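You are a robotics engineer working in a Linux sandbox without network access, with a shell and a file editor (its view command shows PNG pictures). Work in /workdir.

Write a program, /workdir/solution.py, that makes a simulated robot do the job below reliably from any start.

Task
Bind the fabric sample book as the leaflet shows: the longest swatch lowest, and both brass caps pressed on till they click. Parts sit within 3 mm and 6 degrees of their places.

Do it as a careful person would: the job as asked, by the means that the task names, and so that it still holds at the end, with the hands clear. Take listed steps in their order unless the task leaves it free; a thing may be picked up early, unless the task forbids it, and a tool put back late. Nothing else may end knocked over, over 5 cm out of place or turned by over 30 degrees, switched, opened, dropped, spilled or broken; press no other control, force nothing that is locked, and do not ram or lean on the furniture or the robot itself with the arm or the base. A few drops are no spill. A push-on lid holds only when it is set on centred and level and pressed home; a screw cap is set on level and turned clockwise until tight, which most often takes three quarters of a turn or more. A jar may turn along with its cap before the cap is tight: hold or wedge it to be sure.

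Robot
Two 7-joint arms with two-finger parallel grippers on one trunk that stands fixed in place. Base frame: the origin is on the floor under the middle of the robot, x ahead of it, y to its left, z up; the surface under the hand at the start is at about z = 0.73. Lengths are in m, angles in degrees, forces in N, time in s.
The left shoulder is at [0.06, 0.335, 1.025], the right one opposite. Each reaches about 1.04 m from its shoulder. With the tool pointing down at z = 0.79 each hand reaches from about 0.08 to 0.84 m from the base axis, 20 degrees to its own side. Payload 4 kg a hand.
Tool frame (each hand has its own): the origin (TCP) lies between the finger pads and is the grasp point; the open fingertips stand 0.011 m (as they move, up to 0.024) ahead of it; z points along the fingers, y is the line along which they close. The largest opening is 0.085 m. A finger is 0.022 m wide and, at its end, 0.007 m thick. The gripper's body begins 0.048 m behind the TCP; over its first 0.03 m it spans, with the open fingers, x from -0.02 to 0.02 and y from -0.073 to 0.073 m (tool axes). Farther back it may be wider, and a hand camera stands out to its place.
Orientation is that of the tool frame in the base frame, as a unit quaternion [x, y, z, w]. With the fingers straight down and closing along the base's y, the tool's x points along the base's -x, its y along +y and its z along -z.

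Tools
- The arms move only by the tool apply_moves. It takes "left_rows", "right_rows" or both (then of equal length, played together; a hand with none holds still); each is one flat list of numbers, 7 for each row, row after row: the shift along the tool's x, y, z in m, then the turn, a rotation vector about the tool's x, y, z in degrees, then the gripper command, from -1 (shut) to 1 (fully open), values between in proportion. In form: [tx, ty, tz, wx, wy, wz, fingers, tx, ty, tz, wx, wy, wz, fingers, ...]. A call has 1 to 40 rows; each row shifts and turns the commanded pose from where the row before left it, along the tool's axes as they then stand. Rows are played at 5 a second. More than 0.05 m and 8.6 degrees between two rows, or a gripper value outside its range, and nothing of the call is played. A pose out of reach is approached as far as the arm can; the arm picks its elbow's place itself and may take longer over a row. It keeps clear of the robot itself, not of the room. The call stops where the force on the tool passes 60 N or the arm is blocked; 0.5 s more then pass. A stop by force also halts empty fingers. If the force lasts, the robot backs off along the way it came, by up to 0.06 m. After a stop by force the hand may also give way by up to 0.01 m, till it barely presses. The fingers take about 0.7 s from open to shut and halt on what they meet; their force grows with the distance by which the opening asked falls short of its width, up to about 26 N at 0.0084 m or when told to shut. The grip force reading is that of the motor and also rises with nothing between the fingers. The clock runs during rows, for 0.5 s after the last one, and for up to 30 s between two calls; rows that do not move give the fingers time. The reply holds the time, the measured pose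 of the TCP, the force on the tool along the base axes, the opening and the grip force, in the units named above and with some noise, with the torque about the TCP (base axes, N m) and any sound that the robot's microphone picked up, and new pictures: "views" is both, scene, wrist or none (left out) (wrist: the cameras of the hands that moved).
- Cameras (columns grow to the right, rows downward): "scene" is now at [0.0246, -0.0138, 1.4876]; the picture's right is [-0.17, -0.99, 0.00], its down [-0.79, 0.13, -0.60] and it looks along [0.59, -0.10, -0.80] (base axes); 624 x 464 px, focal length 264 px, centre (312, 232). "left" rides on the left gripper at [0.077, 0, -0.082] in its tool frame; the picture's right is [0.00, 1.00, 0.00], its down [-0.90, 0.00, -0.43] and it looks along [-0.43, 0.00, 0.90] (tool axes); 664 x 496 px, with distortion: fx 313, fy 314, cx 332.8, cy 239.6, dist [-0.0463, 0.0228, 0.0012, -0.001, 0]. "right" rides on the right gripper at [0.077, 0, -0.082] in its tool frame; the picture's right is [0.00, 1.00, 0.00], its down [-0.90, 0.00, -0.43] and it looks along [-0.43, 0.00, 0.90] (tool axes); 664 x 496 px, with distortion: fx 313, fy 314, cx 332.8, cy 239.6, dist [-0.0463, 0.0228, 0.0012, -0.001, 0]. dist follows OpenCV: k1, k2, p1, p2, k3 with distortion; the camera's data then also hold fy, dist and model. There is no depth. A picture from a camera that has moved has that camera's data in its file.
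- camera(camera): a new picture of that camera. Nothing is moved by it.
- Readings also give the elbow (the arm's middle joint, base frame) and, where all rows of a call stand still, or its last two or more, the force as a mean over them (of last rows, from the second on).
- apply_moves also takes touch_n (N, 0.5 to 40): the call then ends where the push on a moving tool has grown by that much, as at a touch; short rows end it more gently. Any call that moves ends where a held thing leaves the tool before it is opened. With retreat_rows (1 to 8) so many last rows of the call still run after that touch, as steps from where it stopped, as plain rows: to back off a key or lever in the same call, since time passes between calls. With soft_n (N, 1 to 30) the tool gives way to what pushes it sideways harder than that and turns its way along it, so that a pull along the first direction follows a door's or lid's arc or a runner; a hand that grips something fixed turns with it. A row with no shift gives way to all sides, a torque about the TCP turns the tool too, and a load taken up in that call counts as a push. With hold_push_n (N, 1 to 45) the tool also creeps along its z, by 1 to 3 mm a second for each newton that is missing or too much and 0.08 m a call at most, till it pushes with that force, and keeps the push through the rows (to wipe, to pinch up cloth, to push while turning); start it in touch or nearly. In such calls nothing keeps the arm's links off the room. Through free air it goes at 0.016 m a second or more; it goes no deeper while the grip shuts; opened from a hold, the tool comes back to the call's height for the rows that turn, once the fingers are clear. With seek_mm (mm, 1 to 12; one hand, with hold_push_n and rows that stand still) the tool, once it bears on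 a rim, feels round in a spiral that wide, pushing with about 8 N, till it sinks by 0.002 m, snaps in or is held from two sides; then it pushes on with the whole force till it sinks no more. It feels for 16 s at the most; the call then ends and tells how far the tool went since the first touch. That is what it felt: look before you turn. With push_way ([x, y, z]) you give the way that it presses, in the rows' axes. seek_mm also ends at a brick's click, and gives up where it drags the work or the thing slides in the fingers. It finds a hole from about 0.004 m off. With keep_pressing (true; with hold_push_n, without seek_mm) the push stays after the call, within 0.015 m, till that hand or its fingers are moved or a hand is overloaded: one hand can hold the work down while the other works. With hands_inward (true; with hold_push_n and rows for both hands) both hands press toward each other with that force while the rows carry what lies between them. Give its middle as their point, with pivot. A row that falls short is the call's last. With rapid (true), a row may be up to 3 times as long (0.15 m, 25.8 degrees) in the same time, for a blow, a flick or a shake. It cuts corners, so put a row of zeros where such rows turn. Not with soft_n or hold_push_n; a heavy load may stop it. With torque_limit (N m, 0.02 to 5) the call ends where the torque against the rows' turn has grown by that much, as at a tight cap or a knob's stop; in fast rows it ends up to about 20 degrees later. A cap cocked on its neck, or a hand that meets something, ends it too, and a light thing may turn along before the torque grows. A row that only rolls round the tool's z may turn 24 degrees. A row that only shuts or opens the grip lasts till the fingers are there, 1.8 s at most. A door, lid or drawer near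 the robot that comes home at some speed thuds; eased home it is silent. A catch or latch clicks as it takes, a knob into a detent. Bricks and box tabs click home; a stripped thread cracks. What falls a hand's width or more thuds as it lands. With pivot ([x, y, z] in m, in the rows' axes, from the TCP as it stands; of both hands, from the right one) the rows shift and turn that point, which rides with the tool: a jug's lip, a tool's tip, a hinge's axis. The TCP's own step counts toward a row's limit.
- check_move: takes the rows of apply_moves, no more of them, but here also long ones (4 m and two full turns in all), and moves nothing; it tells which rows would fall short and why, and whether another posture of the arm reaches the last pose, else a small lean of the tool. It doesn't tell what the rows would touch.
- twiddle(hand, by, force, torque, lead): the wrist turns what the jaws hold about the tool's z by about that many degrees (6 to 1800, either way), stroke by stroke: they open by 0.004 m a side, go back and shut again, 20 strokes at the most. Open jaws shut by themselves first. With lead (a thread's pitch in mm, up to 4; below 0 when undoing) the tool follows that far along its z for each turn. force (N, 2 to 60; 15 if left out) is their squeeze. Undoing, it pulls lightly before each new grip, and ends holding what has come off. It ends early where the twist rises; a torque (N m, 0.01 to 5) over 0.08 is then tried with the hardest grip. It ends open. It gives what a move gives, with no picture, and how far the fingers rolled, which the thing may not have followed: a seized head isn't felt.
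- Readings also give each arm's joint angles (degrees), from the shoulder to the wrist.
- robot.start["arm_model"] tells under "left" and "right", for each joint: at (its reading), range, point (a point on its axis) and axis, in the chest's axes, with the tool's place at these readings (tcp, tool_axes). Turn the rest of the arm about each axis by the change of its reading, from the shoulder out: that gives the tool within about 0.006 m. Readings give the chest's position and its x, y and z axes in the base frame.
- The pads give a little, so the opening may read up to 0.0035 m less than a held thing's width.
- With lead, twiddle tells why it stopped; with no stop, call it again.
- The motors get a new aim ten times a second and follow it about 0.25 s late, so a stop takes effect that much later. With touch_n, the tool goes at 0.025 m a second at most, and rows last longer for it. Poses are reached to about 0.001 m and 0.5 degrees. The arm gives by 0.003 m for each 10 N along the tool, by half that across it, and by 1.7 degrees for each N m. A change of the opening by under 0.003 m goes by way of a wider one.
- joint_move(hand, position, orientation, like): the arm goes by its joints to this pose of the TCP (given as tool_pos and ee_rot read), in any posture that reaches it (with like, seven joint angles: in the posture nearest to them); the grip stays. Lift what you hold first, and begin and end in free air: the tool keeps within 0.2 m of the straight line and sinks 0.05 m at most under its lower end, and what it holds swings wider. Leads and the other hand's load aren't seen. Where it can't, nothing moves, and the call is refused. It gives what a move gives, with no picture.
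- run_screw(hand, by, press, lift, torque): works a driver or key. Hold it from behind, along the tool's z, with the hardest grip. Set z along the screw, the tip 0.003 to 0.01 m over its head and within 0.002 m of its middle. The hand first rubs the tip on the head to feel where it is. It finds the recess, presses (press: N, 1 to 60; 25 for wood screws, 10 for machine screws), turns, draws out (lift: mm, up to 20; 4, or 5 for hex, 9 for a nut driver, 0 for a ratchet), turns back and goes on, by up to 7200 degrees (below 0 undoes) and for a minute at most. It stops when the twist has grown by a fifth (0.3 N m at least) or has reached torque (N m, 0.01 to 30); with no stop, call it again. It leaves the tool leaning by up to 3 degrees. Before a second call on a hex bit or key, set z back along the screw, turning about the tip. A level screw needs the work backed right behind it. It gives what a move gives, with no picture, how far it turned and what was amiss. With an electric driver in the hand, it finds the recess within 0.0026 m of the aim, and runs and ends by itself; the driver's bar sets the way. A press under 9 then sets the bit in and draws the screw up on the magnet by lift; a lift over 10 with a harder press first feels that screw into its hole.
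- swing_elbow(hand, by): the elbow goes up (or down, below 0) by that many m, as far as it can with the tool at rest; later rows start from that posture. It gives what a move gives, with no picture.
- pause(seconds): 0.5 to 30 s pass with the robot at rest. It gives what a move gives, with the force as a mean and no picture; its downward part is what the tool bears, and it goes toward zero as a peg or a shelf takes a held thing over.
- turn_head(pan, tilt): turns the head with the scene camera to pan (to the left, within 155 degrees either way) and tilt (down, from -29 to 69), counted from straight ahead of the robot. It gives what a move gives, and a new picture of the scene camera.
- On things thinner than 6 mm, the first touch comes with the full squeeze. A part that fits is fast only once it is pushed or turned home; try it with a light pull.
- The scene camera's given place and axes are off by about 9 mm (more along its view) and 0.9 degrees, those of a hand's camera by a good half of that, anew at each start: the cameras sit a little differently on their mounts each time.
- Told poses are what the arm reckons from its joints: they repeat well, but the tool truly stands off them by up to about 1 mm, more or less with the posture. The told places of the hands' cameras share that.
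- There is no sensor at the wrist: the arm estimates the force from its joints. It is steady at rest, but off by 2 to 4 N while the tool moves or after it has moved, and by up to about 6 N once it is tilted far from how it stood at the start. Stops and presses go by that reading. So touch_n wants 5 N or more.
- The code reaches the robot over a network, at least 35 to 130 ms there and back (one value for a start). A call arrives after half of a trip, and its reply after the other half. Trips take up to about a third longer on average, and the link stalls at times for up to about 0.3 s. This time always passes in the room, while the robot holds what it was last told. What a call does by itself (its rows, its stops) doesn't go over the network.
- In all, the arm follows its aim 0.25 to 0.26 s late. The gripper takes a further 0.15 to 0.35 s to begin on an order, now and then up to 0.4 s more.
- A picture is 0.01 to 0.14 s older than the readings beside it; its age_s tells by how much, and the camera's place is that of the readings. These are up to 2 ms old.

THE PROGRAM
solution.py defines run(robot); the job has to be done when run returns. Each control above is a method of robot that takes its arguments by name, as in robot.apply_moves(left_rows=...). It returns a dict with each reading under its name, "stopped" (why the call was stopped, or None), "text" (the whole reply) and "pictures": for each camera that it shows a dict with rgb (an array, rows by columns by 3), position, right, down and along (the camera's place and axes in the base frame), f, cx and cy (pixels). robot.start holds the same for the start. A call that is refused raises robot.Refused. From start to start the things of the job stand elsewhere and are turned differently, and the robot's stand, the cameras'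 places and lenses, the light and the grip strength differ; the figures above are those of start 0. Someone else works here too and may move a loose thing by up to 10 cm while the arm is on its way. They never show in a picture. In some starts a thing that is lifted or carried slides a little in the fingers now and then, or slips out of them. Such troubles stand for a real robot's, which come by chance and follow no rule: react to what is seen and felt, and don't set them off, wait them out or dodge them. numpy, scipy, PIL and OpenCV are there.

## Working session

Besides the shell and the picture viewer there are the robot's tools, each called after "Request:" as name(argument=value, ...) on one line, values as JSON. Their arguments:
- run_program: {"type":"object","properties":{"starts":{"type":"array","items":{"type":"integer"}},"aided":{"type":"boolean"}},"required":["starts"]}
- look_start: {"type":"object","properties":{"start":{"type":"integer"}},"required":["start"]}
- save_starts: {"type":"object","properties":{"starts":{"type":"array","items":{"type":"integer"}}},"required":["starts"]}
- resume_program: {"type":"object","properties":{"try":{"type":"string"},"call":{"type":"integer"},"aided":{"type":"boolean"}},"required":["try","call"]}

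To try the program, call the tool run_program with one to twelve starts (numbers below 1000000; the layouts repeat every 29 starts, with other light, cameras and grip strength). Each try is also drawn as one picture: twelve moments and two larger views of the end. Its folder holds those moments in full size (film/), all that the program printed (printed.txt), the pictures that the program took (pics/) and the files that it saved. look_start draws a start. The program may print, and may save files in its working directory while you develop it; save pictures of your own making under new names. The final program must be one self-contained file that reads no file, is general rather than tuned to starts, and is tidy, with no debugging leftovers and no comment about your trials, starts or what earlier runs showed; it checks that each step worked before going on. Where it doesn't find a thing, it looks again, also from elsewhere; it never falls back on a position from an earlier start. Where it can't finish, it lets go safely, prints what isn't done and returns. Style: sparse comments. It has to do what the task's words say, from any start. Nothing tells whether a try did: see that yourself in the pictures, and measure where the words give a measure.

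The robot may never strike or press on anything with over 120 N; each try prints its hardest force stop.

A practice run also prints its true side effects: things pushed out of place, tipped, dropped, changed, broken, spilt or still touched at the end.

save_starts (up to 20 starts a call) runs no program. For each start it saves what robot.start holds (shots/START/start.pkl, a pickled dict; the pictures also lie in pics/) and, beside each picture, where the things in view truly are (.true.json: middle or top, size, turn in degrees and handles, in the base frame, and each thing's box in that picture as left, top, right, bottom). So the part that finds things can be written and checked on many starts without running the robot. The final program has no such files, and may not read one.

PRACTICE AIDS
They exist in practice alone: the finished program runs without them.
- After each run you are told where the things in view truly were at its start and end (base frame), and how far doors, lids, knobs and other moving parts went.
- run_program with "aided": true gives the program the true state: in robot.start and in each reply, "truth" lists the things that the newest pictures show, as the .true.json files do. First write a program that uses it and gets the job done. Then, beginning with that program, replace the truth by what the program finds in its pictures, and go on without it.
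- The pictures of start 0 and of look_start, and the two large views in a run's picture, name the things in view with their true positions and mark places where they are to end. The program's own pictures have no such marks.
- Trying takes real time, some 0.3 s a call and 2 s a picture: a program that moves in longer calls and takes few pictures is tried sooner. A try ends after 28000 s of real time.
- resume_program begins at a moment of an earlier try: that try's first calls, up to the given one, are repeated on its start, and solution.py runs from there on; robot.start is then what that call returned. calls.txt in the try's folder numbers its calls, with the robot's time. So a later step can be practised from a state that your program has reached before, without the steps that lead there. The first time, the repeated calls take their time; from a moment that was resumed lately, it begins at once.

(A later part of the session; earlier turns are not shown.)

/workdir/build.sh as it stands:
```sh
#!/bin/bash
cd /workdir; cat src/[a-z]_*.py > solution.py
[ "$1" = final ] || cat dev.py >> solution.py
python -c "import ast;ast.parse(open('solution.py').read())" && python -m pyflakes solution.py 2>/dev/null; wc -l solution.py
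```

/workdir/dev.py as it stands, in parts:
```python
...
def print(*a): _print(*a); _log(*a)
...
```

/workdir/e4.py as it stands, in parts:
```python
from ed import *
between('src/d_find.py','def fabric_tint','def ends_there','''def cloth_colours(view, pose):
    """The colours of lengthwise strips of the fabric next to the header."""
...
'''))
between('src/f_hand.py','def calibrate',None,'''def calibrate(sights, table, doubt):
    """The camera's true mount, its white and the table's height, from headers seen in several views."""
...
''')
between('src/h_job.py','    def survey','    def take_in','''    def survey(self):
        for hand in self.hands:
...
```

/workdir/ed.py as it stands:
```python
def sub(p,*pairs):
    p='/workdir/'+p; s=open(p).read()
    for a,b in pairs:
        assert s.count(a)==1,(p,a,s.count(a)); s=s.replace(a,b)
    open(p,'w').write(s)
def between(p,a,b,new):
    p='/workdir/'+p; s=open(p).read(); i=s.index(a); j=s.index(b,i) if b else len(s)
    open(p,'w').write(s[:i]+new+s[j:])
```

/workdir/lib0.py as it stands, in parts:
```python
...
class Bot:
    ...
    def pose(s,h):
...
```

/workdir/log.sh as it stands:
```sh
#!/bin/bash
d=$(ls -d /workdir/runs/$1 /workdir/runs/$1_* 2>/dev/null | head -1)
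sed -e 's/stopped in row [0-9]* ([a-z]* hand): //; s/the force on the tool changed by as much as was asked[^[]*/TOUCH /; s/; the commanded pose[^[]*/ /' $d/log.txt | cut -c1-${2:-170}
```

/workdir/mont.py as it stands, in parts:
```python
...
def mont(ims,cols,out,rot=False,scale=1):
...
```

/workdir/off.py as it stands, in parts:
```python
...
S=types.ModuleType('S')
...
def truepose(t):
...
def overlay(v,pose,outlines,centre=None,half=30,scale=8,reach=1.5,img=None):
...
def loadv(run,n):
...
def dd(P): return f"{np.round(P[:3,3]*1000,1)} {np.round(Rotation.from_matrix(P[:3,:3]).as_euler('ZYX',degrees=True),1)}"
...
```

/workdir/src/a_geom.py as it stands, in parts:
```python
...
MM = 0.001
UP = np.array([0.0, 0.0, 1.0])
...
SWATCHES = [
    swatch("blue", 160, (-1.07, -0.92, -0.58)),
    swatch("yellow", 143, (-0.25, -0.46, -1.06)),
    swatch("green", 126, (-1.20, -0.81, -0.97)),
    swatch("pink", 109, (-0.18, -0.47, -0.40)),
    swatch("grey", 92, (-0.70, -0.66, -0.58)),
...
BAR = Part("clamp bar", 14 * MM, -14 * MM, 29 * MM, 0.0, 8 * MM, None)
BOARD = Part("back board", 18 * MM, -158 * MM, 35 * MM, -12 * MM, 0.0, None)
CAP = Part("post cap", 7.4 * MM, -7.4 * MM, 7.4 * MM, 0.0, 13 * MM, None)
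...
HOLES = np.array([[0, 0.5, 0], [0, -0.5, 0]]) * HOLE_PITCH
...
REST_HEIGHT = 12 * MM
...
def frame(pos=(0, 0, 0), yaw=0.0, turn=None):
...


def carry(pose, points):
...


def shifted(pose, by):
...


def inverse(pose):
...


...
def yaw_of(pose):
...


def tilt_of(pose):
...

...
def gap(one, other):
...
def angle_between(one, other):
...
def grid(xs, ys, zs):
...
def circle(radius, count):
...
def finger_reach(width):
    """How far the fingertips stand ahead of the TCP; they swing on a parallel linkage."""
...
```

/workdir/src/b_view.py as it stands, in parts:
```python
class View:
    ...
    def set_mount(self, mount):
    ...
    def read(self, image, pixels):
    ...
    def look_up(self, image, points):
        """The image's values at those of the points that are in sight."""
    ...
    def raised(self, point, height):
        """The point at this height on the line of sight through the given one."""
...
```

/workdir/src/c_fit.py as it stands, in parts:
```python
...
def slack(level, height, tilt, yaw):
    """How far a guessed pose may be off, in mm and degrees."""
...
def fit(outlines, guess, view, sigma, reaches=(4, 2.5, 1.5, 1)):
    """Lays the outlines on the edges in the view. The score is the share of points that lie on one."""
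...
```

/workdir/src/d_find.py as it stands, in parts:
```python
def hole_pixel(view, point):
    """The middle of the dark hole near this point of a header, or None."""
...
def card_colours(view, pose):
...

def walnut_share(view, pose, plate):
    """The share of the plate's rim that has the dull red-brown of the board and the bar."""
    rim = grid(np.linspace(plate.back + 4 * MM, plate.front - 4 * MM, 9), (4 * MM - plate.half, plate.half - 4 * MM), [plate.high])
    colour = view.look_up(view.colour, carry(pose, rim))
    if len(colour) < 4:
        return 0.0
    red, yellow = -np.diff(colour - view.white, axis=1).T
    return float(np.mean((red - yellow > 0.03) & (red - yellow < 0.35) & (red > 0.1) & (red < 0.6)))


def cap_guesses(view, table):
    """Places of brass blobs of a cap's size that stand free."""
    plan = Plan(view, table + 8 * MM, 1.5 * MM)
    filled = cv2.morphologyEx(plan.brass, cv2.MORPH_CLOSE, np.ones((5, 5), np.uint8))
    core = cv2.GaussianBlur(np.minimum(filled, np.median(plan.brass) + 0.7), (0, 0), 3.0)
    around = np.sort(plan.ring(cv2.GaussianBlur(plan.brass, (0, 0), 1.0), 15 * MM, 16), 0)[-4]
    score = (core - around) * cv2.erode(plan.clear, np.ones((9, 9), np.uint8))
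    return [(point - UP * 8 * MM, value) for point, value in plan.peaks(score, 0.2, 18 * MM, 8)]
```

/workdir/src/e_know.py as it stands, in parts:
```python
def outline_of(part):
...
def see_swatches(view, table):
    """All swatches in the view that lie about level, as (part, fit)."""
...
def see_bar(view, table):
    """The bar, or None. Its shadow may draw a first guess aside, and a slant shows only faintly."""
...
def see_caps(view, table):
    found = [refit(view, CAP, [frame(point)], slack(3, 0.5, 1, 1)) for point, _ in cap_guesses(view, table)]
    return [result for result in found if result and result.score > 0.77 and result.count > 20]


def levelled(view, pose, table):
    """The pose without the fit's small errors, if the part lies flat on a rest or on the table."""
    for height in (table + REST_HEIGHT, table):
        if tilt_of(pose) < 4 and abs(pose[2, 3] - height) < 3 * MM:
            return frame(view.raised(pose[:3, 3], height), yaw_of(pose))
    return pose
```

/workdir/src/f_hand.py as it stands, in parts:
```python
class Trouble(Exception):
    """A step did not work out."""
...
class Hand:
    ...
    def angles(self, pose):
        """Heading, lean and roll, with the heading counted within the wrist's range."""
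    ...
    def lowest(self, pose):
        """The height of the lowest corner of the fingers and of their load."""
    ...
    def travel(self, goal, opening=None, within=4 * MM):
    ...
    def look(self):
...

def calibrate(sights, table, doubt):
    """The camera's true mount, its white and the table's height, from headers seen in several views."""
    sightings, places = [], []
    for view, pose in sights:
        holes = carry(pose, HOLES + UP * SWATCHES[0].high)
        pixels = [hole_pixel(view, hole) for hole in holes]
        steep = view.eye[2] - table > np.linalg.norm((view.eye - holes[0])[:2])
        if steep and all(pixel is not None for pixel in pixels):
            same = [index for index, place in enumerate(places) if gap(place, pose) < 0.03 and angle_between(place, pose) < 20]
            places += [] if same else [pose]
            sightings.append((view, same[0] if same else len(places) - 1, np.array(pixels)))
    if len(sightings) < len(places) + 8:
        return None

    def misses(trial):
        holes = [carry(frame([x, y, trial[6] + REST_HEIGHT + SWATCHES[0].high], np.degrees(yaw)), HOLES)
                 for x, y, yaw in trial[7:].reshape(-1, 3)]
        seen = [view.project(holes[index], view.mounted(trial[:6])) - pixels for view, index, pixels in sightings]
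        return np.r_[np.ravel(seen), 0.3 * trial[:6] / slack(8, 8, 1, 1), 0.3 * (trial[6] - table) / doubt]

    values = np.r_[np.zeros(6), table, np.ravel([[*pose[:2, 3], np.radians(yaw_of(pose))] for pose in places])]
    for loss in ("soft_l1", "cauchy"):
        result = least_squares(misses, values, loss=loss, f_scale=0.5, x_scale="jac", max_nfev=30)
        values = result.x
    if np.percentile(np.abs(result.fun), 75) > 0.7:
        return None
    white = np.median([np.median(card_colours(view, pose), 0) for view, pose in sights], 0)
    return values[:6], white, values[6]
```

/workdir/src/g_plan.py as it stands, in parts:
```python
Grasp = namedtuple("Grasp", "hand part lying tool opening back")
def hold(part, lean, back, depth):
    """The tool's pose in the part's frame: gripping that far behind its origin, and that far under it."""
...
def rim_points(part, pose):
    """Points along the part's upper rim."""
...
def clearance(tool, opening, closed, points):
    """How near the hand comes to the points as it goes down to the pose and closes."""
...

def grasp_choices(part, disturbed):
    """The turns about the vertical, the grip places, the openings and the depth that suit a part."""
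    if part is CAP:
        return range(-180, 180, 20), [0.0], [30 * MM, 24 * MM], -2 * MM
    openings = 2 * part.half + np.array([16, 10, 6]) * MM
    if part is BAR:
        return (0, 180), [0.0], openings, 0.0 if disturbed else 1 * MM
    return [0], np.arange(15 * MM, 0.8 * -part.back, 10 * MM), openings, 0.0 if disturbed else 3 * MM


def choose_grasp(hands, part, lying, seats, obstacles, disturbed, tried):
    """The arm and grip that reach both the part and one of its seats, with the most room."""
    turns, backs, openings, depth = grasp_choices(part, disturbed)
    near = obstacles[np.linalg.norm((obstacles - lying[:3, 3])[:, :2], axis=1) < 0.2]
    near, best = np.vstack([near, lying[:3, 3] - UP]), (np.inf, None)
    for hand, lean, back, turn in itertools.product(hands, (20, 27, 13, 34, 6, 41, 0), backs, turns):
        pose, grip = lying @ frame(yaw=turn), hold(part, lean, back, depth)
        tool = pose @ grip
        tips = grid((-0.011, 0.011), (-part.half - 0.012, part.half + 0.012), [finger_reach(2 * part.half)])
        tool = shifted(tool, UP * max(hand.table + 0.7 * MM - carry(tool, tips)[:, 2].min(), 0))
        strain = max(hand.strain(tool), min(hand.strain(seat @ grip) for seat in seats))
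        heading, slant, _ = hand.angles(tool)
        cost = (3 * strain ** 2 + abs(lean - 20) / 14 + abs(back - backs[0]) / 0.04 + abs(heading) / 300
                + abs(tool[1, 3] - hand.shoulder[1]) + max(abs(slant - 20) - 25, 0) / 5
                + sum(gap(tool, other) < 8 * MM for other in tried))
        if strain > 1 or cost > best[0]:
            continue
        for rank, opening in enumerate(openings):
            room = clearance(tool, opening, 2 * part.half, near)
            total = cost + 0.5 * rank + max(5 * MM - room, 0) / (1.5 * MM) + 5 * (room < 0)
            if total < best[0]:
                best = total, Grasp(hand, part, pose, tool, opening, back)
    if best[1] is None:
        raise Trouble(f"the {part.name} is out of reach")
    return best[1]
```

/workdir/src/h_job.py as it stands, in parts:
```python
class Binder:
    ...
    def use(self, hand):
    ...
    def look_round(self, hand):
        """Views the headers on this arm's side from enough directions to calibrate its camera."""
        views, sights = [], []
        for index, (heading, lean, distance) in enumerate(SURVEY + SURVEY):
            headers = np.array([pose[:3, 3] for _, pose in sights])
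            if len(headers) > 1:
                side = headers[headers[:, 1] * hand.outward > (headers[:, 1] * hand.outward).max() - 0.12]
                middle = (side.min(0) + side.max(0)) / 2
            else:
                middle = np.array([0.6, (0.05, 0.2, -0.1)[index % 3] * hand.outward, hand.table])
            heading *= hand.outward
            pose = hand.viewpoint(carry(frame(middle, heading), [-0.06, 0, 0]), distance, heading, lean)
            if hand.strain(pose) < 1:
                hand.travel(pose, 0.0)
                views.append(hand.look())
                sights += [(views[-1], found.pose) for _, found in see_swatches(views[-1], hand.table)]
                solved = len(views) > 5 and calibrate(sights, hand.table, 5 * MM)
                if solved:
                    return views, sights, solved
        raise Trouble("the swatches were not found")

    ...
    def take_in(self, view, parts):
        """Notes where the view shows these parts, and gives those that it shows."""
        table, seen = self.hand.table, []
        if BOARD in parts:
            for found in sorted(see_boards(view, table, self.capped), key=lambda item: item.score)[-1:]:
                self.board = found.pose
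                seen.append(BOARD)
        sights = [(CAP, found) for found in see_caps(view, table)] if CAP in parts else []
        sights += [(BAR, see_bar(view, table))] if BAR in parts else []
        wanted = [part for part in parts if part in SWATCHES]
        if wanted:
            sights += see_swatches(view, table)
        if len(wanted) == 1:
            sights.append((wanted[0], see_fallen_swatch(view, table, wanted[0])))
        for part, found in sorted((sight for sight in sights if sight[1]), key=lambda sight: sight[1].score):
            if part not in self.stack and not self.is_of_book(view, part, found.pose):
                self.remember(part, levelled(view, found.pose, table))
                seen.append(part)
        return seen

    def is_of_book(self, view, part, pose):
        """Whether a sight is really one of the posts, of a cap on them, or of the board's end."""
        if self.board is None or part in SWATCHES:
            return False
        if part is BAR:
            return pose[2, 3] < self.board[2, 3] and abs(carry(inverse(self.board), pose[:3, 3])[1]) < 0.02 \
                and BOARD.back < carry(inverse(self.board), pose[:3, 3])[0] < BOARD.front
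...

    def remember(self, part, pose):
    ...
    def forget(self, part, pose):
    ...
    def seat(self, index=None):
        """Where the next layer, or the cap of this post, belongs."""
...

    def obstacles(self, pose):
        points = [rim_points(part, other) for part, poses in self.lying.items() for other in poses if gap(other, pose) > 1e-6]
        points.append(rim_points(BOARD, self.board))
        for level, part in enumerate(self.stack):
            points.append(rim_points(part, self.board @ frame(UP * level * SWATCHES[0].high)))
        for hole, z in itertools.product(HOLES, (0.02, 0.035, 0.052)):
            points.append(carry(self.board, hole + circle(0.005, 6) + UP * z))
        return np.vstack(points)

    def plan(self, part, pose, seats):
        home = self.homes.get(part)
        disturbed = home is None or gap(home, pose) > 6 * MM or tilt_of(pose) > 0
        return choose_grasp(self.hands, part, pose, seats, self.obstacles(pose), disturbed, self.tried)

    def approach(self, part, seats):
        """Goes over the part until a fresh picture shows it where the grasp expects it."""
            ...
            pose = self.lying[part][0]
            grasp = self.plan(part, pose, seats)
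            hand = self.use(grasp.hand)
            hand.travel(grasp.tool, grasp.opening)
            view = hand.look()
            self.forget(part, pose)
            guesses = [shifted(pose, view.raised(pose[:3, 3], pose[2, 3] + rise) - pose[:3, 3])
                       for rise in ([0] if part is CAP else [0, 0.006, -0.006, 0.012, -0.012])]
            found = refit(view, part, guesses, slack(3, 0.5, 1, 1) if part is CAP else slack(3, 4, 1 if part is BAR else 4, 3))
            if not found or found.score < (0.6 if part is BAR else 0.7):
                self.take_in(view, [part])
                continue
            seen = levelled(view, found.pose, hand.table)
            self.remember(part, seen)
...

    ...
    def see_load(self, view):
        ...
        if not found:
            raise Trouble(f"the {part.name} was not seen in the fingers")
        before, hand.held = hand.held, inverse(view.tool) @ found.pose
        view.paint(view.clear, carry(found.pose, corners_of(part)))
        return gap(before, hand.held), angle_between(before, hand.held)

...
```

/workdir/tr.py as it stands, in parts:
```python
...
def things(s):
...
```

```bash
cd /workdir && cat > t12.py <<'E'
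from off import *
ims=[]
for run,n in (('013_start19',18),('013_start19',41),('013_start6',6),('013_start8',164)):
    v=loadv(run,n); f=S.see_bar(v,v.d['table']); T=[t for t in v.d['truth'] if 'bar' in t['name']]
    print(f and dd(f.pose),[dd(truepose(t)) for t in T],v.d['table'])
    if f: ims.append(overlay(v,f.pose,[S.outline_of(S.BAR)],half=60,scale=3))
v=loadv('013_start8',20); print([(t['name'],t['centre']) for t in v.d['truth'] if 'cap' in t['name']])
ims.append(overlay(v,S.frame([.6754,-.3243,.73]),[S.outline_of(S.CAP)],half=60,scale=3))
v=loadv('013_start8',33); ims.append(overlay(v,S.frame([.8235,-.1159,.73]),[S.outline_of(S.CAP)],half=60,scale=3))
v=loadv('013_start19',87); ims.append(overlay(v,S.frame([.6149,-.2131,.73]),[S.outline_of(S.CAP)],half=60,scale=3))
mont(ims,4,'v/a.png')
E
python t12.py
```

```text
[703.3 158.7 740.2] [-0.1  0.  -0.3] ['[701. 157. 742.] [0. 0. 0.]'] 0.7297091532497727
[703.2 159.1 739.3] [ 0.5  0.  -0.3] ['[701. 157. 742.] [0. 0. 0.]'] 0.7297091532497727
[640.5 141.9 746.2] [-0.7  0.  -0. ] ['[641. 140. 742.] [0. 0. 0.]'] 0.7312422612023025
[570.7   4.8 739.9] [ 2.7 -0.  -0.1] ['[573.   4. 742.] [3. 0. 0.]'] 0.7294336643314695
[('brass post cap', [0.674, -0.337, 0.736])]
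```

View /workdir/v/a.png

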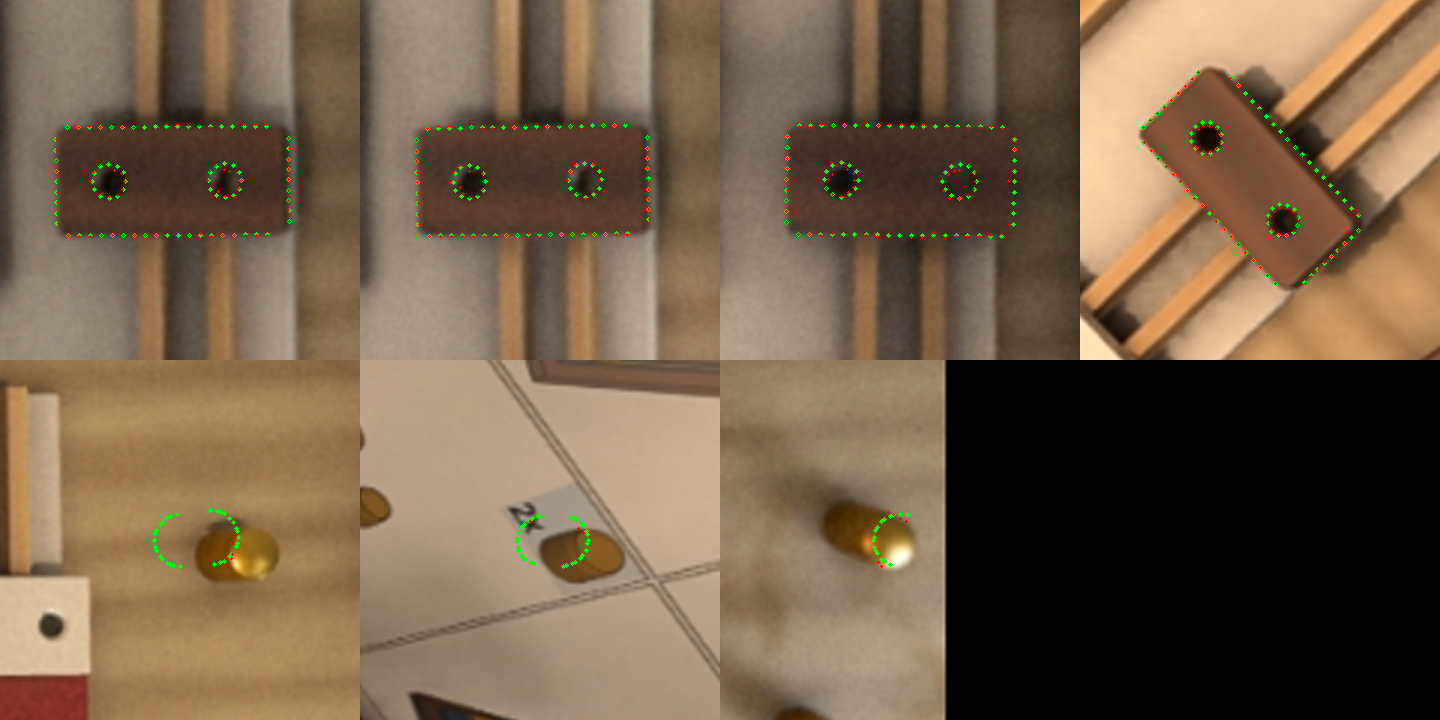

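```bash
cd /workdir && cat > t13.py <<'E'
from off import *
import os,re
from multiprocessing import Pool
def feat(v,pose):
    rings=np.vstack([S.circle(r*.001,12)+S.UP*z*.001 for r in(0.1,2,4,5.5) for z in (3,6,9,11)])
    c=v.look_up(v.colour,S.carry(pose,rings))
    if len(c)<20: return None
    l=c.mean(1); b=c[:,1]-c[:,2]
    return np.round([np.ptp(np.percentile(l,(10,97))),np.ptp(np.percentile(l,(25,97))),np.median(b)-(v.white[1]-v.white[2]),np.percentile(b,90)-(v.white[1]-v.white[2])],2)
def job(run):
    out=[]; log=open(f'runs/{run}/log.txt').read()
    L=re.findall(r' v(\d+) \[\d+\] (\w+) (\w+)',log); M={}
    for n,side,who in L:
        d=pickle.load(open(f'runs/{run}/v{int(n):03d}.pkl','rb'))
        if np.any(d['mount']): M[side]=(d['mount'],d.get('white'),d['table'])
    for n,side,who in L[:90]:
        if side not in M or who in('enter','line_up'): continue
        v=loadv(run,int(n)); v.set_mount(M[side][0])
        if M[side][1] is not None: v.white=M[side][1]
        T=v.d['truth']
        for f in S.see_caps(v,M[side][2]):
            dist=min([np.linalg.norm(truepose(t)[:2,3]-f.pose[:2,3]) for t in T if 'post cap' in t['name']]+[9])
            B=[truepose(t) for t in T if 'board' in t['name']]
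            if B and np.linalg.norm(B[0][:2,3]-f.pose[:2,3])<0.08 and dist>0.008: continue
            out.append((run,int(n),who,dist<0.012,round(f.score,2),f.count,feat(v,f.pose),f.pose,round(float(np.linalg.norm(v.eye-f.pose[:3,3])),2)))
    return out
if __name__=='__main__':
    runs=[os.path.basename(d) for d in sorted(glob.glob('runs/01[34]_*'))]
    with Pool(2) as p: R=sum(p.map(job,runs),[])
    R=[r for r in R if r[6] is not None]
    pickle.dump(R,open('v/t13.pkl','wb'))
    g=np.array([r[6] for r in R if r[3]]); print(len(g)); print(np.percentile(g,[0,1,5,25,50,95],axis=0))
    F=[r for r in R if not r[3]]; print(' false',len(F))
    for r in F[:60]: print('  ',r[:3],r[4:7],np.round(r[7][:2,3],3),r[8])
E
time python t13.py; python - <<'E'
import sys; sys.path.insert(0,'/workdir')
import os; os.chdir('/workdir')
from off import *
for s in range(29):
    T=things(s); b=[truepose(t) for t in T if 'board' in t['name']]; L=[t for t in T if 'leaflet' in t['name']]
    print(s,b and np.round(b[0][:2,3],3),[np.round(t['centre'][:2],2).tolist() for t in T if 'post cap' in t['name']],[(t['centre'][:2],t['size'],t['yaw']) for t in L][:1])
E
```

```text
478
[[0.16   0.12   0.52   0.86  ]
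 [0.2277 0.1677 0.6454 0.9077]
 [0.31   0.2485 0.7085 0.96  ]
 [0.6125 0.49   0.86   1.02  ]
 [0.95   0.755  0.93   1.07  ]
 [1.37   1.23   0.99   1.3815]]
 false 16
   ('013_start17', 2, 'survey') (0.79, 25, array([0.25, 0.21, 0.51, 0.62])) [0.909 0.009] 0.37
   ('013_start8', 32, 'search') (0.81, 32, array([0.17, 0.15, 0.58, 0.63])) [ 0.83  -0.088] 0.32
   ('013_start8', 33, 'search') (0.86, 32, array([0.2 , 0.15, 0.58, 0.63])) [ 0.828 -0.125] 0.35
   ('013_start8', 55, 'search') (0.83, 32, array([0.19, 0.15, 0.59, 0.64])) [ 0.829 -0.125] 0.35
   ('013_start8', 77, 'search') (0.85, 32, array([0.19, 0.15, 0.59, 0.63])) [ 0.828 -0.125] 0.35
   ('014_start14', 5, 'look_round') (0.78, 32, array([0.16, 0.14, 0.58, 0.62])) [ 0.968 -0.008] 0.46
   ('014_start18', 5, 'look_round') (0.83, 32, array([0.16, 0.12, 0.55, 0.59])) [0.97  0.086] 0.47
   ('014_start19', 5, 'look_round') (0.81, 32, array([0.15, 0.1 , 0.59, 0.67])) [0.968 0.035] 0.46
   ('014_start21', 7, 'view_of_book') (0.78, 21, array([0.36, 0.19, 0.61, 0.65])) [0.849 0.005] 0.25
   ('014_start21', 12, 'look_round') (0.8, 32, array([0.16, 0.1 , 0.62, 0.66])) [ 0.919 -0.011] 0.46
   ('014_start21', 30, 'view_of_book') (0.78, 21, array([0.4 , 0.19, 0.59, 0.65])) [0.85  0.004] 0.25
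   ('014_start22', 5, 'look_round') (0.8, 32, array([0.16, 0.07, 0.67, 0.72])) [0.918 0.04 ] 0.46
   ('014_start23', 5, 'look_round') (0.79, 32, array([0.16, 0.09, 0.63, 0.67])) [0.969 0.043] 0.46
   ('014_start9', 5, 'look_round') (0.79, 32, array([0.16, 0.1 , 0.6 , 0.65])) [ 0.911 -0.06 ] 0.45
   ('014_start9', 15, 'search') (0.85, 32, array([0.16, 0.14, 0.56, 0.62])) [ 0.88  -0.023] 0.33
   ('014_start9', 19, 'search') (0.81, 32, array([0.19, 0.13, 0.56, 0.61])) [0.88  0.013] 0.38
0 [ 0.762 -0.048] [[0.48, 0.1], [0.51, -0.28]] []
1 [ 0.686 -0.066] [[0.48, -0.09], [0.76, -0.01]] []
2 [ 0.74  -0.061] [[0.6, 0.17], [0.5, -0.06]] []
3 [0.729 0.051] [[0.44, 0.0], [0.52, 0.04]] []
4 [0.712 0.002] [[0.59, -0.25], [0.65, -0.25]] []
5 [ 0.719 -0.04 ] [[0.52, -0.08], [0.52, -0.01]] []
6 [0.712 0.052] [[0.69, -0.19], [0.43, 0.09]] []
7 [0.791 0.11 ] [[0.48, 0.24], [0.58, 0.06]] []
8 [ 0.703 -0.107] [[0.67, -0.34], [0.48, -0.32]] []
9 [ 0.741 -0.076] [[0.55, 0.17], [0.54, -0.11]] []
10 [0.551 0.097] [[0.77, 0.13], [0.53, -0.12]] []
11 [0.731 0.062] [[0.53, -0.17], [0.49, -0.0]] []
12 [0.776 0.047] [[0.58, 0.06], [0.51, -0.18]] []
13 [0.717 0.091] [[0.47, 0.12], [0.52, 0.08]] []
14 [ 0.798 -0.002] [[0.53, 0.03], [0.49, 0.0]] []
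15 [0.789 0.065] [[0.64, -0.19], [0.54, 0.08]] []
16 [ 0.681 -0.051] [[0.5, -0.34], [0.46, 0.17]] []
17 [ 0.711 -0.026] [[0.48, 0.03], [0.52, 0.01]] []
18 [0.752 0.116] [[0.56, -0.12], [0.48, 0.13]] []
19 [0.811 0.053] [[0.62, -0.2], [0.56, -0.18]] []
20 [0.705 0.001] [[0.76, -0.24], [0.64, 0.22]] []
21 [ 0.712 -0.048] [[0.46, -0.03], [0.74, -0.27]] []
22 [0.712 0.052] [[0.52, 0.03], [0.5, -0.21]] []
23 [0.776 0.048] [[0.52, 0.05], [0.56, 0.08]] []
24 [ 0.649 -0.058] [[0.44, -0.07], [0.4, -0.03]] []
25 [0.634 0.032] [[0.49, 0.18], [0.64, 0.27]] []
26 [ 0.766 -0.051] [[0.55, -0.08], [0.54, -0.05]] []
27 [0.713 0.066] [[0.44, 0.18], [0.44, 0.21]] []
28 [ 0.7   -0.046] [[0.46, -0.04], [0.39, 0.14]] []
real	0m25.791s
user	0m44.044s
sys	0m1.610s
```

```bash
cd /workdir && cat > e5.py <<'E'
from ed import *
between('src/d_find.py','def walnut_share','def cap_guesses','''def walnut_share(view, pose, plate):
    """The share of the plate that has the dull red-brown of the board and the bar; the board's middle may be covered."""
    rim = plate.half - 4 * MM
    shares = []
    for ys in [(-rim, rim)] + [(-5 * MM, 5 * MM)] * (plate is BAR):
        points = grid(np.linspace(plate.back + 4 * MM, plate.front - 4 * MM, 9), ys, [plate.high])
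        red, yellow = -np.diff(view.look_up(view.colour, carry(pose, points)) - view.white, axis=1).T
        if len(red) > 3:
            shares.append(np.mean((red - yellow > 0.03) & (red - yellow < 0.35) & (red > 0.1) & (red < 0.6)))
    return min(shares, default=0.0)


def is_brass(view, pose):
    """Tells a real cap from the paler ones drawn on the leaflet."""
    inside = np.vstack([circle(radius * MM, 12) + UP * z * MM for radius in (0, 2, 4, 5.5) for z in (3, 6, 9, 11)])
    yellow = view.look_up(view.brass, carry(pose, inside)) - view.white[1] + view.white[2]
    return len(yellow) > 20 and np.percentile(yellow, 90) > 0.78


''')
sub('src/d_find.py',("if result and result.score > 0.77 and result.count > 20]","if result and result.score > 0.77 and result.count > 20 and is_brass(view, result.pose)]"))
between('src/d_find.py','def levelled',None,'''def steadied(view, part, found, likely, tilt):
    """The fit at the likely pose's height, unless the free one is clearly better: depth shows only faintly."""
    steady = fit([outline_of(part)], likely, view, slack(3, 0.02, tilt, 2), (2.5, 1.5, 1))
    return steady if steady.score > found.score - 0.08 else found


def levelled(view, part, found, levels):
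    """The fit's pose without its small errors, if the part lies flat on one of these levels."""
    height = min(levels, key=lambda level: abs(level - found.pose[2, 3]))
    flat, off = frame(view.raised(found.pose[:3, 3], height), yaw_of(found.pose)), abs(found.pose[2, 3] - height)
    if tilt_of(found.pose) > 4 or off > (7 if part is BAR else 3) * MM:
        return found.pose
    return flat if off < 3 * MM or steadied(view, part, found, flat, 0.02) is not found else found.pose

''')
between('src/f_hand.py','def calibrate','    def misses(trial)','''Sight = namedtuple("Sight", "view pose pixels white")


def sight_headers(view, table):
    """The headers that the view shows from steeply above, with the pixels of their holes."""
    sights = []
    for _, found in see_swatches(view, table):
        pixels = [hole_pixel(view, hole) for hole in carry(found.pose, HOLES + UP * SWATCHES[0].high)]
        steep = view.eye[2] - table > np.linalg.norm((view.eye - found.pose[:3, 3])[:2])
        if steep and all(pixel is not None for pixel in pixels):
            sights.append(Sight(view, found.pose, np.array(pixels), np.median(card_colours(view, found.pose), 0)))
    return sights


def calibrate(sights, table, doubt):
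    """The camera's true mount, its white and the table's height, from headers seen in several views."""
    sightings, places = [], []
    for view, pose, pixels, _ in sights:
        same = [index for index, place in enumerate(places) if gap(place, pose) < 0.03 and angle_between(place, pose) < 20]
        places += [] if same else [pose]
        sightings.append((view, same[0] if same else len(places) - 1, pixels))
    if len(sightings) < len(places) + 8:
        return None

''')
sub('src/f_hand.py',('''    white = np.median([np.median(card_colours(view, pose), 0) for view, pose in sights], 0)
    return values[:6], white, values[6]
''','''    return values[:6], np.median([sight.white for sight in sights], 0), values[6]


'''))
sub('src/h_job.py',
("headers = np.array([pose[:3, 3] for _, pose in sights])","headers = np.array([sight.pose[:3, 3] for sight in sights])"),
("sights += [(views[-1], found.pose) for _, found in see_swatches(views[-1], hand.table)]","sights += sight_headers(views[-1], hand.table)"),
("self.remember(part, levelled(view, found.pose, table))","self.remember(part, self.resting(view, part, found))"),
("seen = levelled(view, found.pose, hand.table)","seen = self.resting(view, part, found)"),
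("    def is_of_book(",'''    def solids(self):
        """All known things with their poses."""
        things = [(part, pose) for part, poses in self.lying.items() for pose in poses]
        if self.board is not None:
            things += [(part, shifted(self.board, UP * level * SWATCHES[0].high)) for level, part in enumerate(self.stack)]
            things.append((BOARD, self.board))
        return things

    def resting(self, view, part, found):
        """The fit's pose, levelled onto the table, a rest, or a thing that lies under its middle."""
        levels = [self.hand.table, self.hand.table + REST_HEIGHT]
        for other, pose in self.solids():
            x, y, _ = carry(inverse(pose) @ found.pose, [(part.front + part.back) / 2, 0, 0])
            if other is not part and other.back < x < other.front and abs(y) < other.half:
                levels.append(pose[2, 3] + other.high)
        return levelled(view, part, found, levels)

    def is_of_book('''),
('''        points = [rim_points(part, other) for part, poses in self.lying.items() for other in poses if gap(other, pose) > 1e-6]
        points.append(rim_points(BOARD, self.board))
        for level, part in enumerate(self.stack):
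            points.append(rim_points(part, self.board @ frame(UP * level * SWATCHES[0].high)))
''','''        points = [rim_points(part, other) for part, other in self.solids() if other is not pose]
'''),
('''            grasp = self.plan(part, pose, seats)
            hand = self.use(grasp.hand)
            hand.travel(grasp.tool, grasp.opening)
            view = hand.look()
            self.forget(part, pose)
''','''            self.forget(part, pose)
            grasp = self.plan(part, pose, seats)
            hand = self.use(grasp.hand)
            hand.travel(grasp.tool, grasp.opening)
            view = hand.look()
'''),
('''            raise Trouble(f"the {part.name} was not seen in the fingers")
''','''            raise Trouble(f"the {part.name} was not seen in the fingers")
        found = steadied(view, part, found, guesses[0], 5 if part in SWATCHES else 2)
'''))
sub('src/h_job.py',("    def obstacles(self, pose):\n        points = [rim_points(part, other) for part, other in self.solids() if other is not pose]","    def obstacles(self):\n        points = [rim_points(part, pose) for part, pose in self.solids()]"),("self.obstacles(pose)","self.obstacles()"))
between('src/g_plan.py','def grasp_choices',None,'''def grasp_choices(part, disturbed):
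    """The turns about the vertical, the grip places, the depths and the openings that suit a part."""
    if part is CAP:
        return range(-180, 180, 20), [0.0], [-2 * MM], [30 * MM, 24 * MM]
    openings = 2 * part.half + np.array([16, 10, 6]) * MM
    if part is BAR:
        return (0, 180), [0.0], [0.0, -2.5 * MM] if disturbed else [1 * MM], openings
    return [0], np.arange(15 * MM, 0.8 * -part.back, 10 * MM), [0.0, -1.5 * MM] if disturbed else [3 * MM], openings


def choose_grasp(hands, part, lying, seats, obstacles, disturbed, tried):
    """The arm and grip that reach both the part and one of its seats, with the most room."""
    turns, backs, depths, openings = grasp_choices(part, disturbed)
    near = obstacles[np.linalg.norm((obstacles - lying[:3, 3])[:, :2], axis=1) < 0.2]
    near, best = np.vstack([near, lying[:3, 3] - UP]), (np.inf, None)
    for hand, lean, back, turn, depth in itertools.product(hands, (20, 27, 13, 34, 6, 41, 0), backs, turns, depths):
        pose, grip = lying @ frame(yaw=turn), hold(part, lean, back, depth)
        tool = pose @ grip
        tips = grid((-0.011, 0.011), (-part.half - 0.012, part.half + 0.012), [finger_reach(2 * part.half)])
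        tool = shifted(tool, UP * max(hand.table + 0.7 * MM - carry(tool, tips)[:, 2].min(), 0))
        strain = max(hand.strain(tool), min(hand.strain(seat @ grip) for seat in seats))
        heading, slant, _ = hand.angles(tool)
        # A shallow grip holds best with the fingers nearly upright, and near the part's middle.
        shallow = depth < depths[0]
        best_lean, best_back = (10, -0.4 * (part.front + part.back)) if shallow else (20, backs[0])
        cost = (3 * strain ** 2 + abs(lean - best_lean) / 14 + abs(back - best_back) / 0.04 + 0.6 * shallow
                + abs(heading) / 300 + abs(tool[1, 3] - hand.shoulder[1]) + max(abs(slant - 20) - 25, 0) / 5
                + sum(gap(tool, other) < 8 * MM for other in tried))
        if strain > 1 or cost > best[0]:
            continue
        for rank, opening in enumerate(openings):
            room = clearance(tool, opening, 2 * part.half, near)
            total = cost + 0.5 * rank + max(5 * MM - room, 0) / (1.5 * MM) + 5 * (room < 0.8 * MM)
            if total < best[0]:
                best = total, Grasp(hand, part, pose, tool, opening, back)
    if best[1] is None:
        raise Trouble(f"the {part.name} is out of reach")
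    return best[1]


''')
E
python e5.py && ./build.sh && ./log.sh 014_start16 | grep -n -A22 "slipped" | head -90
```

```text
Traceback (most recent call last):
  File "/workdir/e5.py", line 22, in <module>
    sub('src/d_find.py',("if result and result.score > 0.77 and result.count > 20]","if result and result.score > 0.77 and result.count > 20 and is_brass(view, result.pose)]"))
    ~~~^^^^^^^^^^^^^^^^^^^^^^^^^^^^^^^^^^^^^^^^^^^^^^^^^^^^^^^^^^^^^^^^^^^^^^^^^^^^^^^^^^^^^^^^^^^^^^^^^^^^^^^^^^^^^^^^^^^^^^^^^^^^^^^^^^^^^^^^^^^^^^^^^^^^^^^^^^^^^^^^^^^^^^^^^
  File "/workdir/ed.py", line 4, in sub
    assert s.count(a)==1,(p,a,s.count(a)); s=s.replace(a,b)
           ^^^^^^^^^^^^^
AssertionError: ('/workdir/src/d_find.py', 'if result and result.score > 0.77 and result.count > 20]', 0)
```

```bash
cd /workdir && grep -n "0.77" src/*.py; grep -n "^def " src/d_find.py src/e_know.py src/f_hand.py src/g_plan.py
```

```text
src/e_know.py:100:    return [result for result in found if result and result.score > 0.77 and result.count > 20]
src/d_find.py:1:def hole_pixel(view, point):
src/d_find.py:19:def card_colours(view, pose):
src/d_find.py:24:def cloth_colours(view, pose):
src/d_find.py:32:def is_even(view, pose):
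src/d_find.py:40:def tint_names(view, pose):
src/d_find.py:51:def ends_there(view, pose, plate):
src/d_find.py:62:def hole_pairs(view, table):
src/d_find.py:77:def header_poses(view, table, pair, roll, pitch):
src/d_find.py:91:def dark_rectangles(view, plate, height, most=6):
src/d_find.py:123:def walnut_share(view, pose, plate):
src/d_find.py:135:def is_brass(view, pose):
src/d_find.py:142:def cap_guesses(view, table):
src/e_know.py:1:def outline_of(part):
src/e_know.py:5:def looks_like(view, pose, part):
src/e_know.py:12:def is_right_length(view, pose, part):
src/e_know.py:20:def refit(view, part, guesses, sigma):
src/e_know.py:33:def see_swatches(view, table):
src/e_know.py:44:def likeliest(view, part, guesses, table, sigma):
src/e_know.py:52:def see_fallen_swatch(view, table, plate):
src/e_know.py:60:def see_bar(view, table):
src/e_know.py:73:def fit_posts(view, board, capped=()):
src/e_know.py:85:def see_boards(view, table, capped=()):
src/e_know.py:98:def see_caps(view, table):
src/e_know.py:103:def levelled(view, pose, table):
src/f_hand.py:9:def attitude(heading, lean, roll=0.0):
src/f_hand.py:162:def calibrate(sights, table, doubt):
src/g_plan.py:4:def hold(part, lean, back, depth):
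src/g_plan.py:12:def rim_points(part, pose):
src/g_plan.py:20:def clearance(tool, opening, closed, points):
src/g_plan.py:30:def grasp_choices(part, disturbed):
src/g_plan.py:40:def choose_grasp(hands, part, lying, seats, obstacles, disturbed, tried):
```

```bash
cd /workdir && python - <<'E'
s=open('e5.py').read()
i=s.index("between('src/d_find.py','def walnut_share'"); j=s.index("sub('src/d_find.py',(\"if result")
s=s[:i]+s[j:].replace("src/d_find.py","src/e_know.py")
open('e5.py','w').write(s)
E
python e5.py && ./build.sh && ./log.sh 014_start16 | grep -n -A22 "slipped" | head -90
```

```text
1382 solution.py
45:Trying again to put the yellow swatch on the posts: the yellow swatch slipped out of the fingers.
46-  MOVED yellow tweed swatch [0.621 0.119 0.744] -> [ 0.601 -0.051  0.749] -1.0 0
47- v20 [65] left view_of_book t=154.7
48-    find_posts True () [682.3 -51.2 740.9] [0.8 0.  0. ]
49-    misfit None
50- v21 [68] right approach t=161.8
51-    approach yellow swatch right [659.8 -52.6 743.9] [-0.7 -0.3 -0.4] ang [-1. 20. -0.] open 0.066 back 0.025 truth [([0.601, -0.051, 0.749], -1.0, 0)]
52-    feel short 0.0 off [ 0.2 -0. ]
53-    shut to 0.0460: 0.0499
54-  [73] right stop=the held thing left the tool [] at [0.6335, -0.0518, 0.8227] F=[-2.1, -0.6, 0.6] w=0.0461
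55:Trying again to put the yellow swatch on the posts: the yellow swatch slipped out of the fingers.
56- v22 [75] right view_of_book t=170.1
57-    find_posts True () [681.1 -50.7 740.1] [0.5 0.  0. ]
58-    misfit None
59- v23 [77] right approach t=171.9
60-    approach yellow swatch right [660.4 -51.8 744.6] [ 2.3 -0.6 -0.2] ang [ 2. 21. -0.] open 0.066 back 0.025 truth [([0.602, -0.054, 0.749], 2.0, 0)]
61-    feel short -0.0 off [-0.2 -0.2]
62-    shut to 0.0460: 0.0499
63- v24 [83] right line_up t=178.4
64-    see_load slid 1.1 tipped 1.4 at [650.8 -51.  797.8] [0.3 0.  1.2] truth [([0.592, -0.052, 0.804], 1.0, 1)]
65-    find_posts False () [681.1 -50.7 740.1] [0.5 0.  0. ]
66-    feel short 1.4 off [ 0.8 -0.6]
67-  MOVED blue twill swatch [ 0.605 -0.051  0.799] -> [0.634 0.118 0.744] -2.0 0
68- v25 [89] right search t=187.5
69-Trying again to put the yellow swatch on the posts: the board had moved.
70- v26 [92] left approach t=194.7
71-    approach yellow swatch left [680.3 118.2 740.9] [0.2 0.  0. ] ang [ 0. 20.  0.] open 0.066 back 0.015 truth [([0.621, 0.118, 0.749], 0.0, 0)]
72-    feel short -0.7 off [0.  0.3]
73-    shut to 0.0460: 0.0504
74- v27 [98] left line_up t=202.0
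75-    see_load slid 4.8 tipped 3.9 at [651.  -53.2 805.6] [ 0.2 -3.7  1. ] truth [([0.592, -0.053, 0.809], 0.0, 1)]
76-    find_posts False () [681.6 -52.1 740.9] [0.3 0.  0. ]
77-    feel short -0.2 off [0.6 0. ]
```

```bash
cd /workdir && cat > e6.py <<'E'
from ed import *
between('src/h_job.py','    def resting(','    def is_of_book(','''    def resting(self, view, part, found):
        """The fit's pose, levelled onto what lies under its middle, or else onto a rest or the table."""
        tops = []
        for other, pose in self.solids():
            x, y, z = carry(inverse(pose) @ found.pose, [(part.front + part.back) / 2, 0, 0])
            if other is not part and other.back < x < other.front and abs(y) < other.half and z > other.high - 5 * MM:
                tops.append(pose[2, 3] + other.high)
        return levelled(view, part, found, [max(tops)] if tops else [self.hand.table, self.hand.table + REST_HEIGHT])

''')
between('src/e_know.py','def levelled',None,'''def levelled(view, part, found, levels):
    """The fit's pose without its small errors, if the part lies flat on one of these levels."""
    height = min(levels, key=lambda level: abs(level - found.pose[2, 3]))
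    flat, above = frame(view.raised(found.pose[:3, 3], height), yaw_of(found.pose)), found.pose[2, 3] - height
    if tilt_of(found.pose) > 4 or abs(above) > 7 * MM:
        return found.pose
    if above < 3 * MM or (part is BAR and steadied(view, part, found, flat, 0.02) is not found):
        return flat
    return found.pose


''')
E
python e6.py && ./build.sh && cat > t14.py <<'E'
from off import *
class R: 
    start=pickle.load(open('shots/16/start.pkl','rb'))
b=S.Binder(R); v=loadv('014_start16',21); 
for h in b.hands: h.table=v.d['table']
b.board=S.frame([.6823,-.0512,.7413],0.8); b.stack=[S.SWATCHES[0]]; p=S.SWATCHES[1]
print(b.take_in(v,[p])); pose=b.lying[p][0]; print(dd(pose)); b.forget(p,pose)
import time; t=time.time(); g=b.plan(p,pose,[b.seat()]); print(time.time()-t,g.hand.side,g.hand.angles(g.tool),g.opening,g.back)
g.hand.opening=g.hand.width=0.05; print(g.hand.lowest(g.tool)-pose[2,3])
E
python t14.py
```

```text
1385 solution.py
[Part(name='red swatch', front=0.013000000000000001, back=-0.062, half=0.025, low=0.0, high=0.0045000000000000005, tint=(-0.46, -1.15, -1.13)), Part(name='yellow swatch', front=0.013000000000000001, back=-0.13, half=0.025, low=0.0, high=0.0045000000000000005, tint=(-0.25, -0.46, -1.06)), Part(name='yellow swatch', front=0.013000000000000001, back=-0.13, half=0.025, low=0.0, high=0.0045000000000000005, tint=(-0.25, -0.46, -1.06))]
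[660.  -52.6 745.8] [-0.8  0.   0. ]
0.10033297538757324 right [-0.75061209 20.          0.        ] 0.066 0.025
0.0
```

```bash
cd /workdir && cat > e7.py <<'E'
from ed import *
between('src/h_job.py','    def resting(','    def is_of_book(','''    def supports(self, part, pose):
        """The heights of the things that lie under the part's middle."""
        tops = []
        for other, place in self.solids():
            x, y, z = carry(inverse(place) @ pose, [(part.front + part.back) / 2, 0, 0])
            if other is not part and other.back < x < other.front and abs(y) < other.half and z > other.high - 5 * MM:
                tops.append(place[2, 3] + other.high)
        return sorted(tops)

    def resting(self, view, part, found):
        table = self.hand.table
        return levelled(view, part, found, self.supports(part, found.pose)[-1:] or [table, table + REST_HEIGHT])

''')
between('src/h_job.py','    def plan(','    def approach(','''    def plan(self, part, pose, seats):
        """The fingers reach under a part on its own rest, and stay above what a strayed one may lie on."""
        if part is CAP or tilt_of(pose) > 0 or self.supports(part, pose):
            depth = -1.5 * MM if part in SWATCHES else -2 * MM
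        elif part in self.homes and gap(self.homes[part], pose) < 6 * MM:
            depth = 3 * MM if part in SWATCHES else 1 * MM
        else:
            depth = 0.0
        return choose_grasp(self.hands, part, pose, depth, seats, self.obstacles(), self.tried)

''')
between('src/g_plan.py','def grasp_choices',None,'''def grasp_choices(part):
    """The turns about the vertical, the grip places and the openings that suit a part."""
    if part is CAP:
        return range(-180, 180, 20), [0.0], [30 * MM, 24 * MM]
    openings = 2 * part.half + np.array([16, 10, 6]) * MM
    if part is BAR:
        return (0, 180), [0.0], openings
    return [0], np.arange(15 * MM, 0.8 * -part.back, 10 * MM), openings


def choose_grasp(hands, part, lying, depth, seats, obstacles, tried):
    """The arm and grip that reach both the part and one of its seats, with the most room."""
    turns, backs, openings = grasp_choices(part)
    # A shallow grip on a swatch holds best with the fingers nearly upright, near its middle.
    best_lean, best_back = (10, -0.4 * (part.front + part.back)) if part in SWATCHES and depth < 0 else (20, backs[0])
    near = obstacles[np.linalg.norm((obstacles - lying[:3, 3])[:, :2], axis=1) < 0.2]
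    near, best = np.vstack([near, lying[:3, 3] - UP]), (np.inf, None)
    for hand, lean, back, turn in itertools.product(hands, (20, 27, 13, 34, 6, 41, 0), backs, turns):
        pose, grip = lying @ frame(yaw=turn), hold(part, lean, back, depth)
        tool = pose @ grip
        tips = grid((-0.011, 0.011), (-part.half - 0.012, part.half + 0.012), [finger_reach(2 * part.half)])
        tool = shifted(tool, UP * max(hand.table + 0.7 * MM - carry(tool, tips)[:, 2].min(), 0))
        strain = max(hand.strain(tool), min(hand.strain(seat @ grip) for seat in seats))
        heading, slant, _ = hand.angles(tool)
        cost = (3 * strain ** 2 + abs(lean - best_lean) / 14 + abs(back - best_back) / 0.04 + abs(heading) / 300
                + abs(tool[1, 3] - hand.shoulder[1]) + max(abs(slant - 20) - 25, 0) / 5
                + sum(gap(tool, other) < 8 * MM for other in tried))
        if strain > 1 or cost > best[0]:
            continue
        for rank, opening in enumerate(openings):
            room = clearance(tool, opening, 2 * part.half, near)
            total = cost + 0.5 * rank + max(5 * MM - room, 0) / (1.5 * MM) + 5 * (room < 0)
            if total < best[0]:
                best = total, Grasp(hand, part, pose, tool, opening, back)
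    if best[1] is None:
        raise Trouble(f"the {part.name} is out of reach")
    return best[1]


''')
E
python e7.py && ./build.sh && python t14.py | tail -3
```

```text
1393 solution.py
[660.  -52.6 745.8] [-0.8  0.   0. ]
0.04957413673400879 right [-0.75061209 13.          0.        ] 0.066 0.05500000000000001
0.0015000000000000568
```

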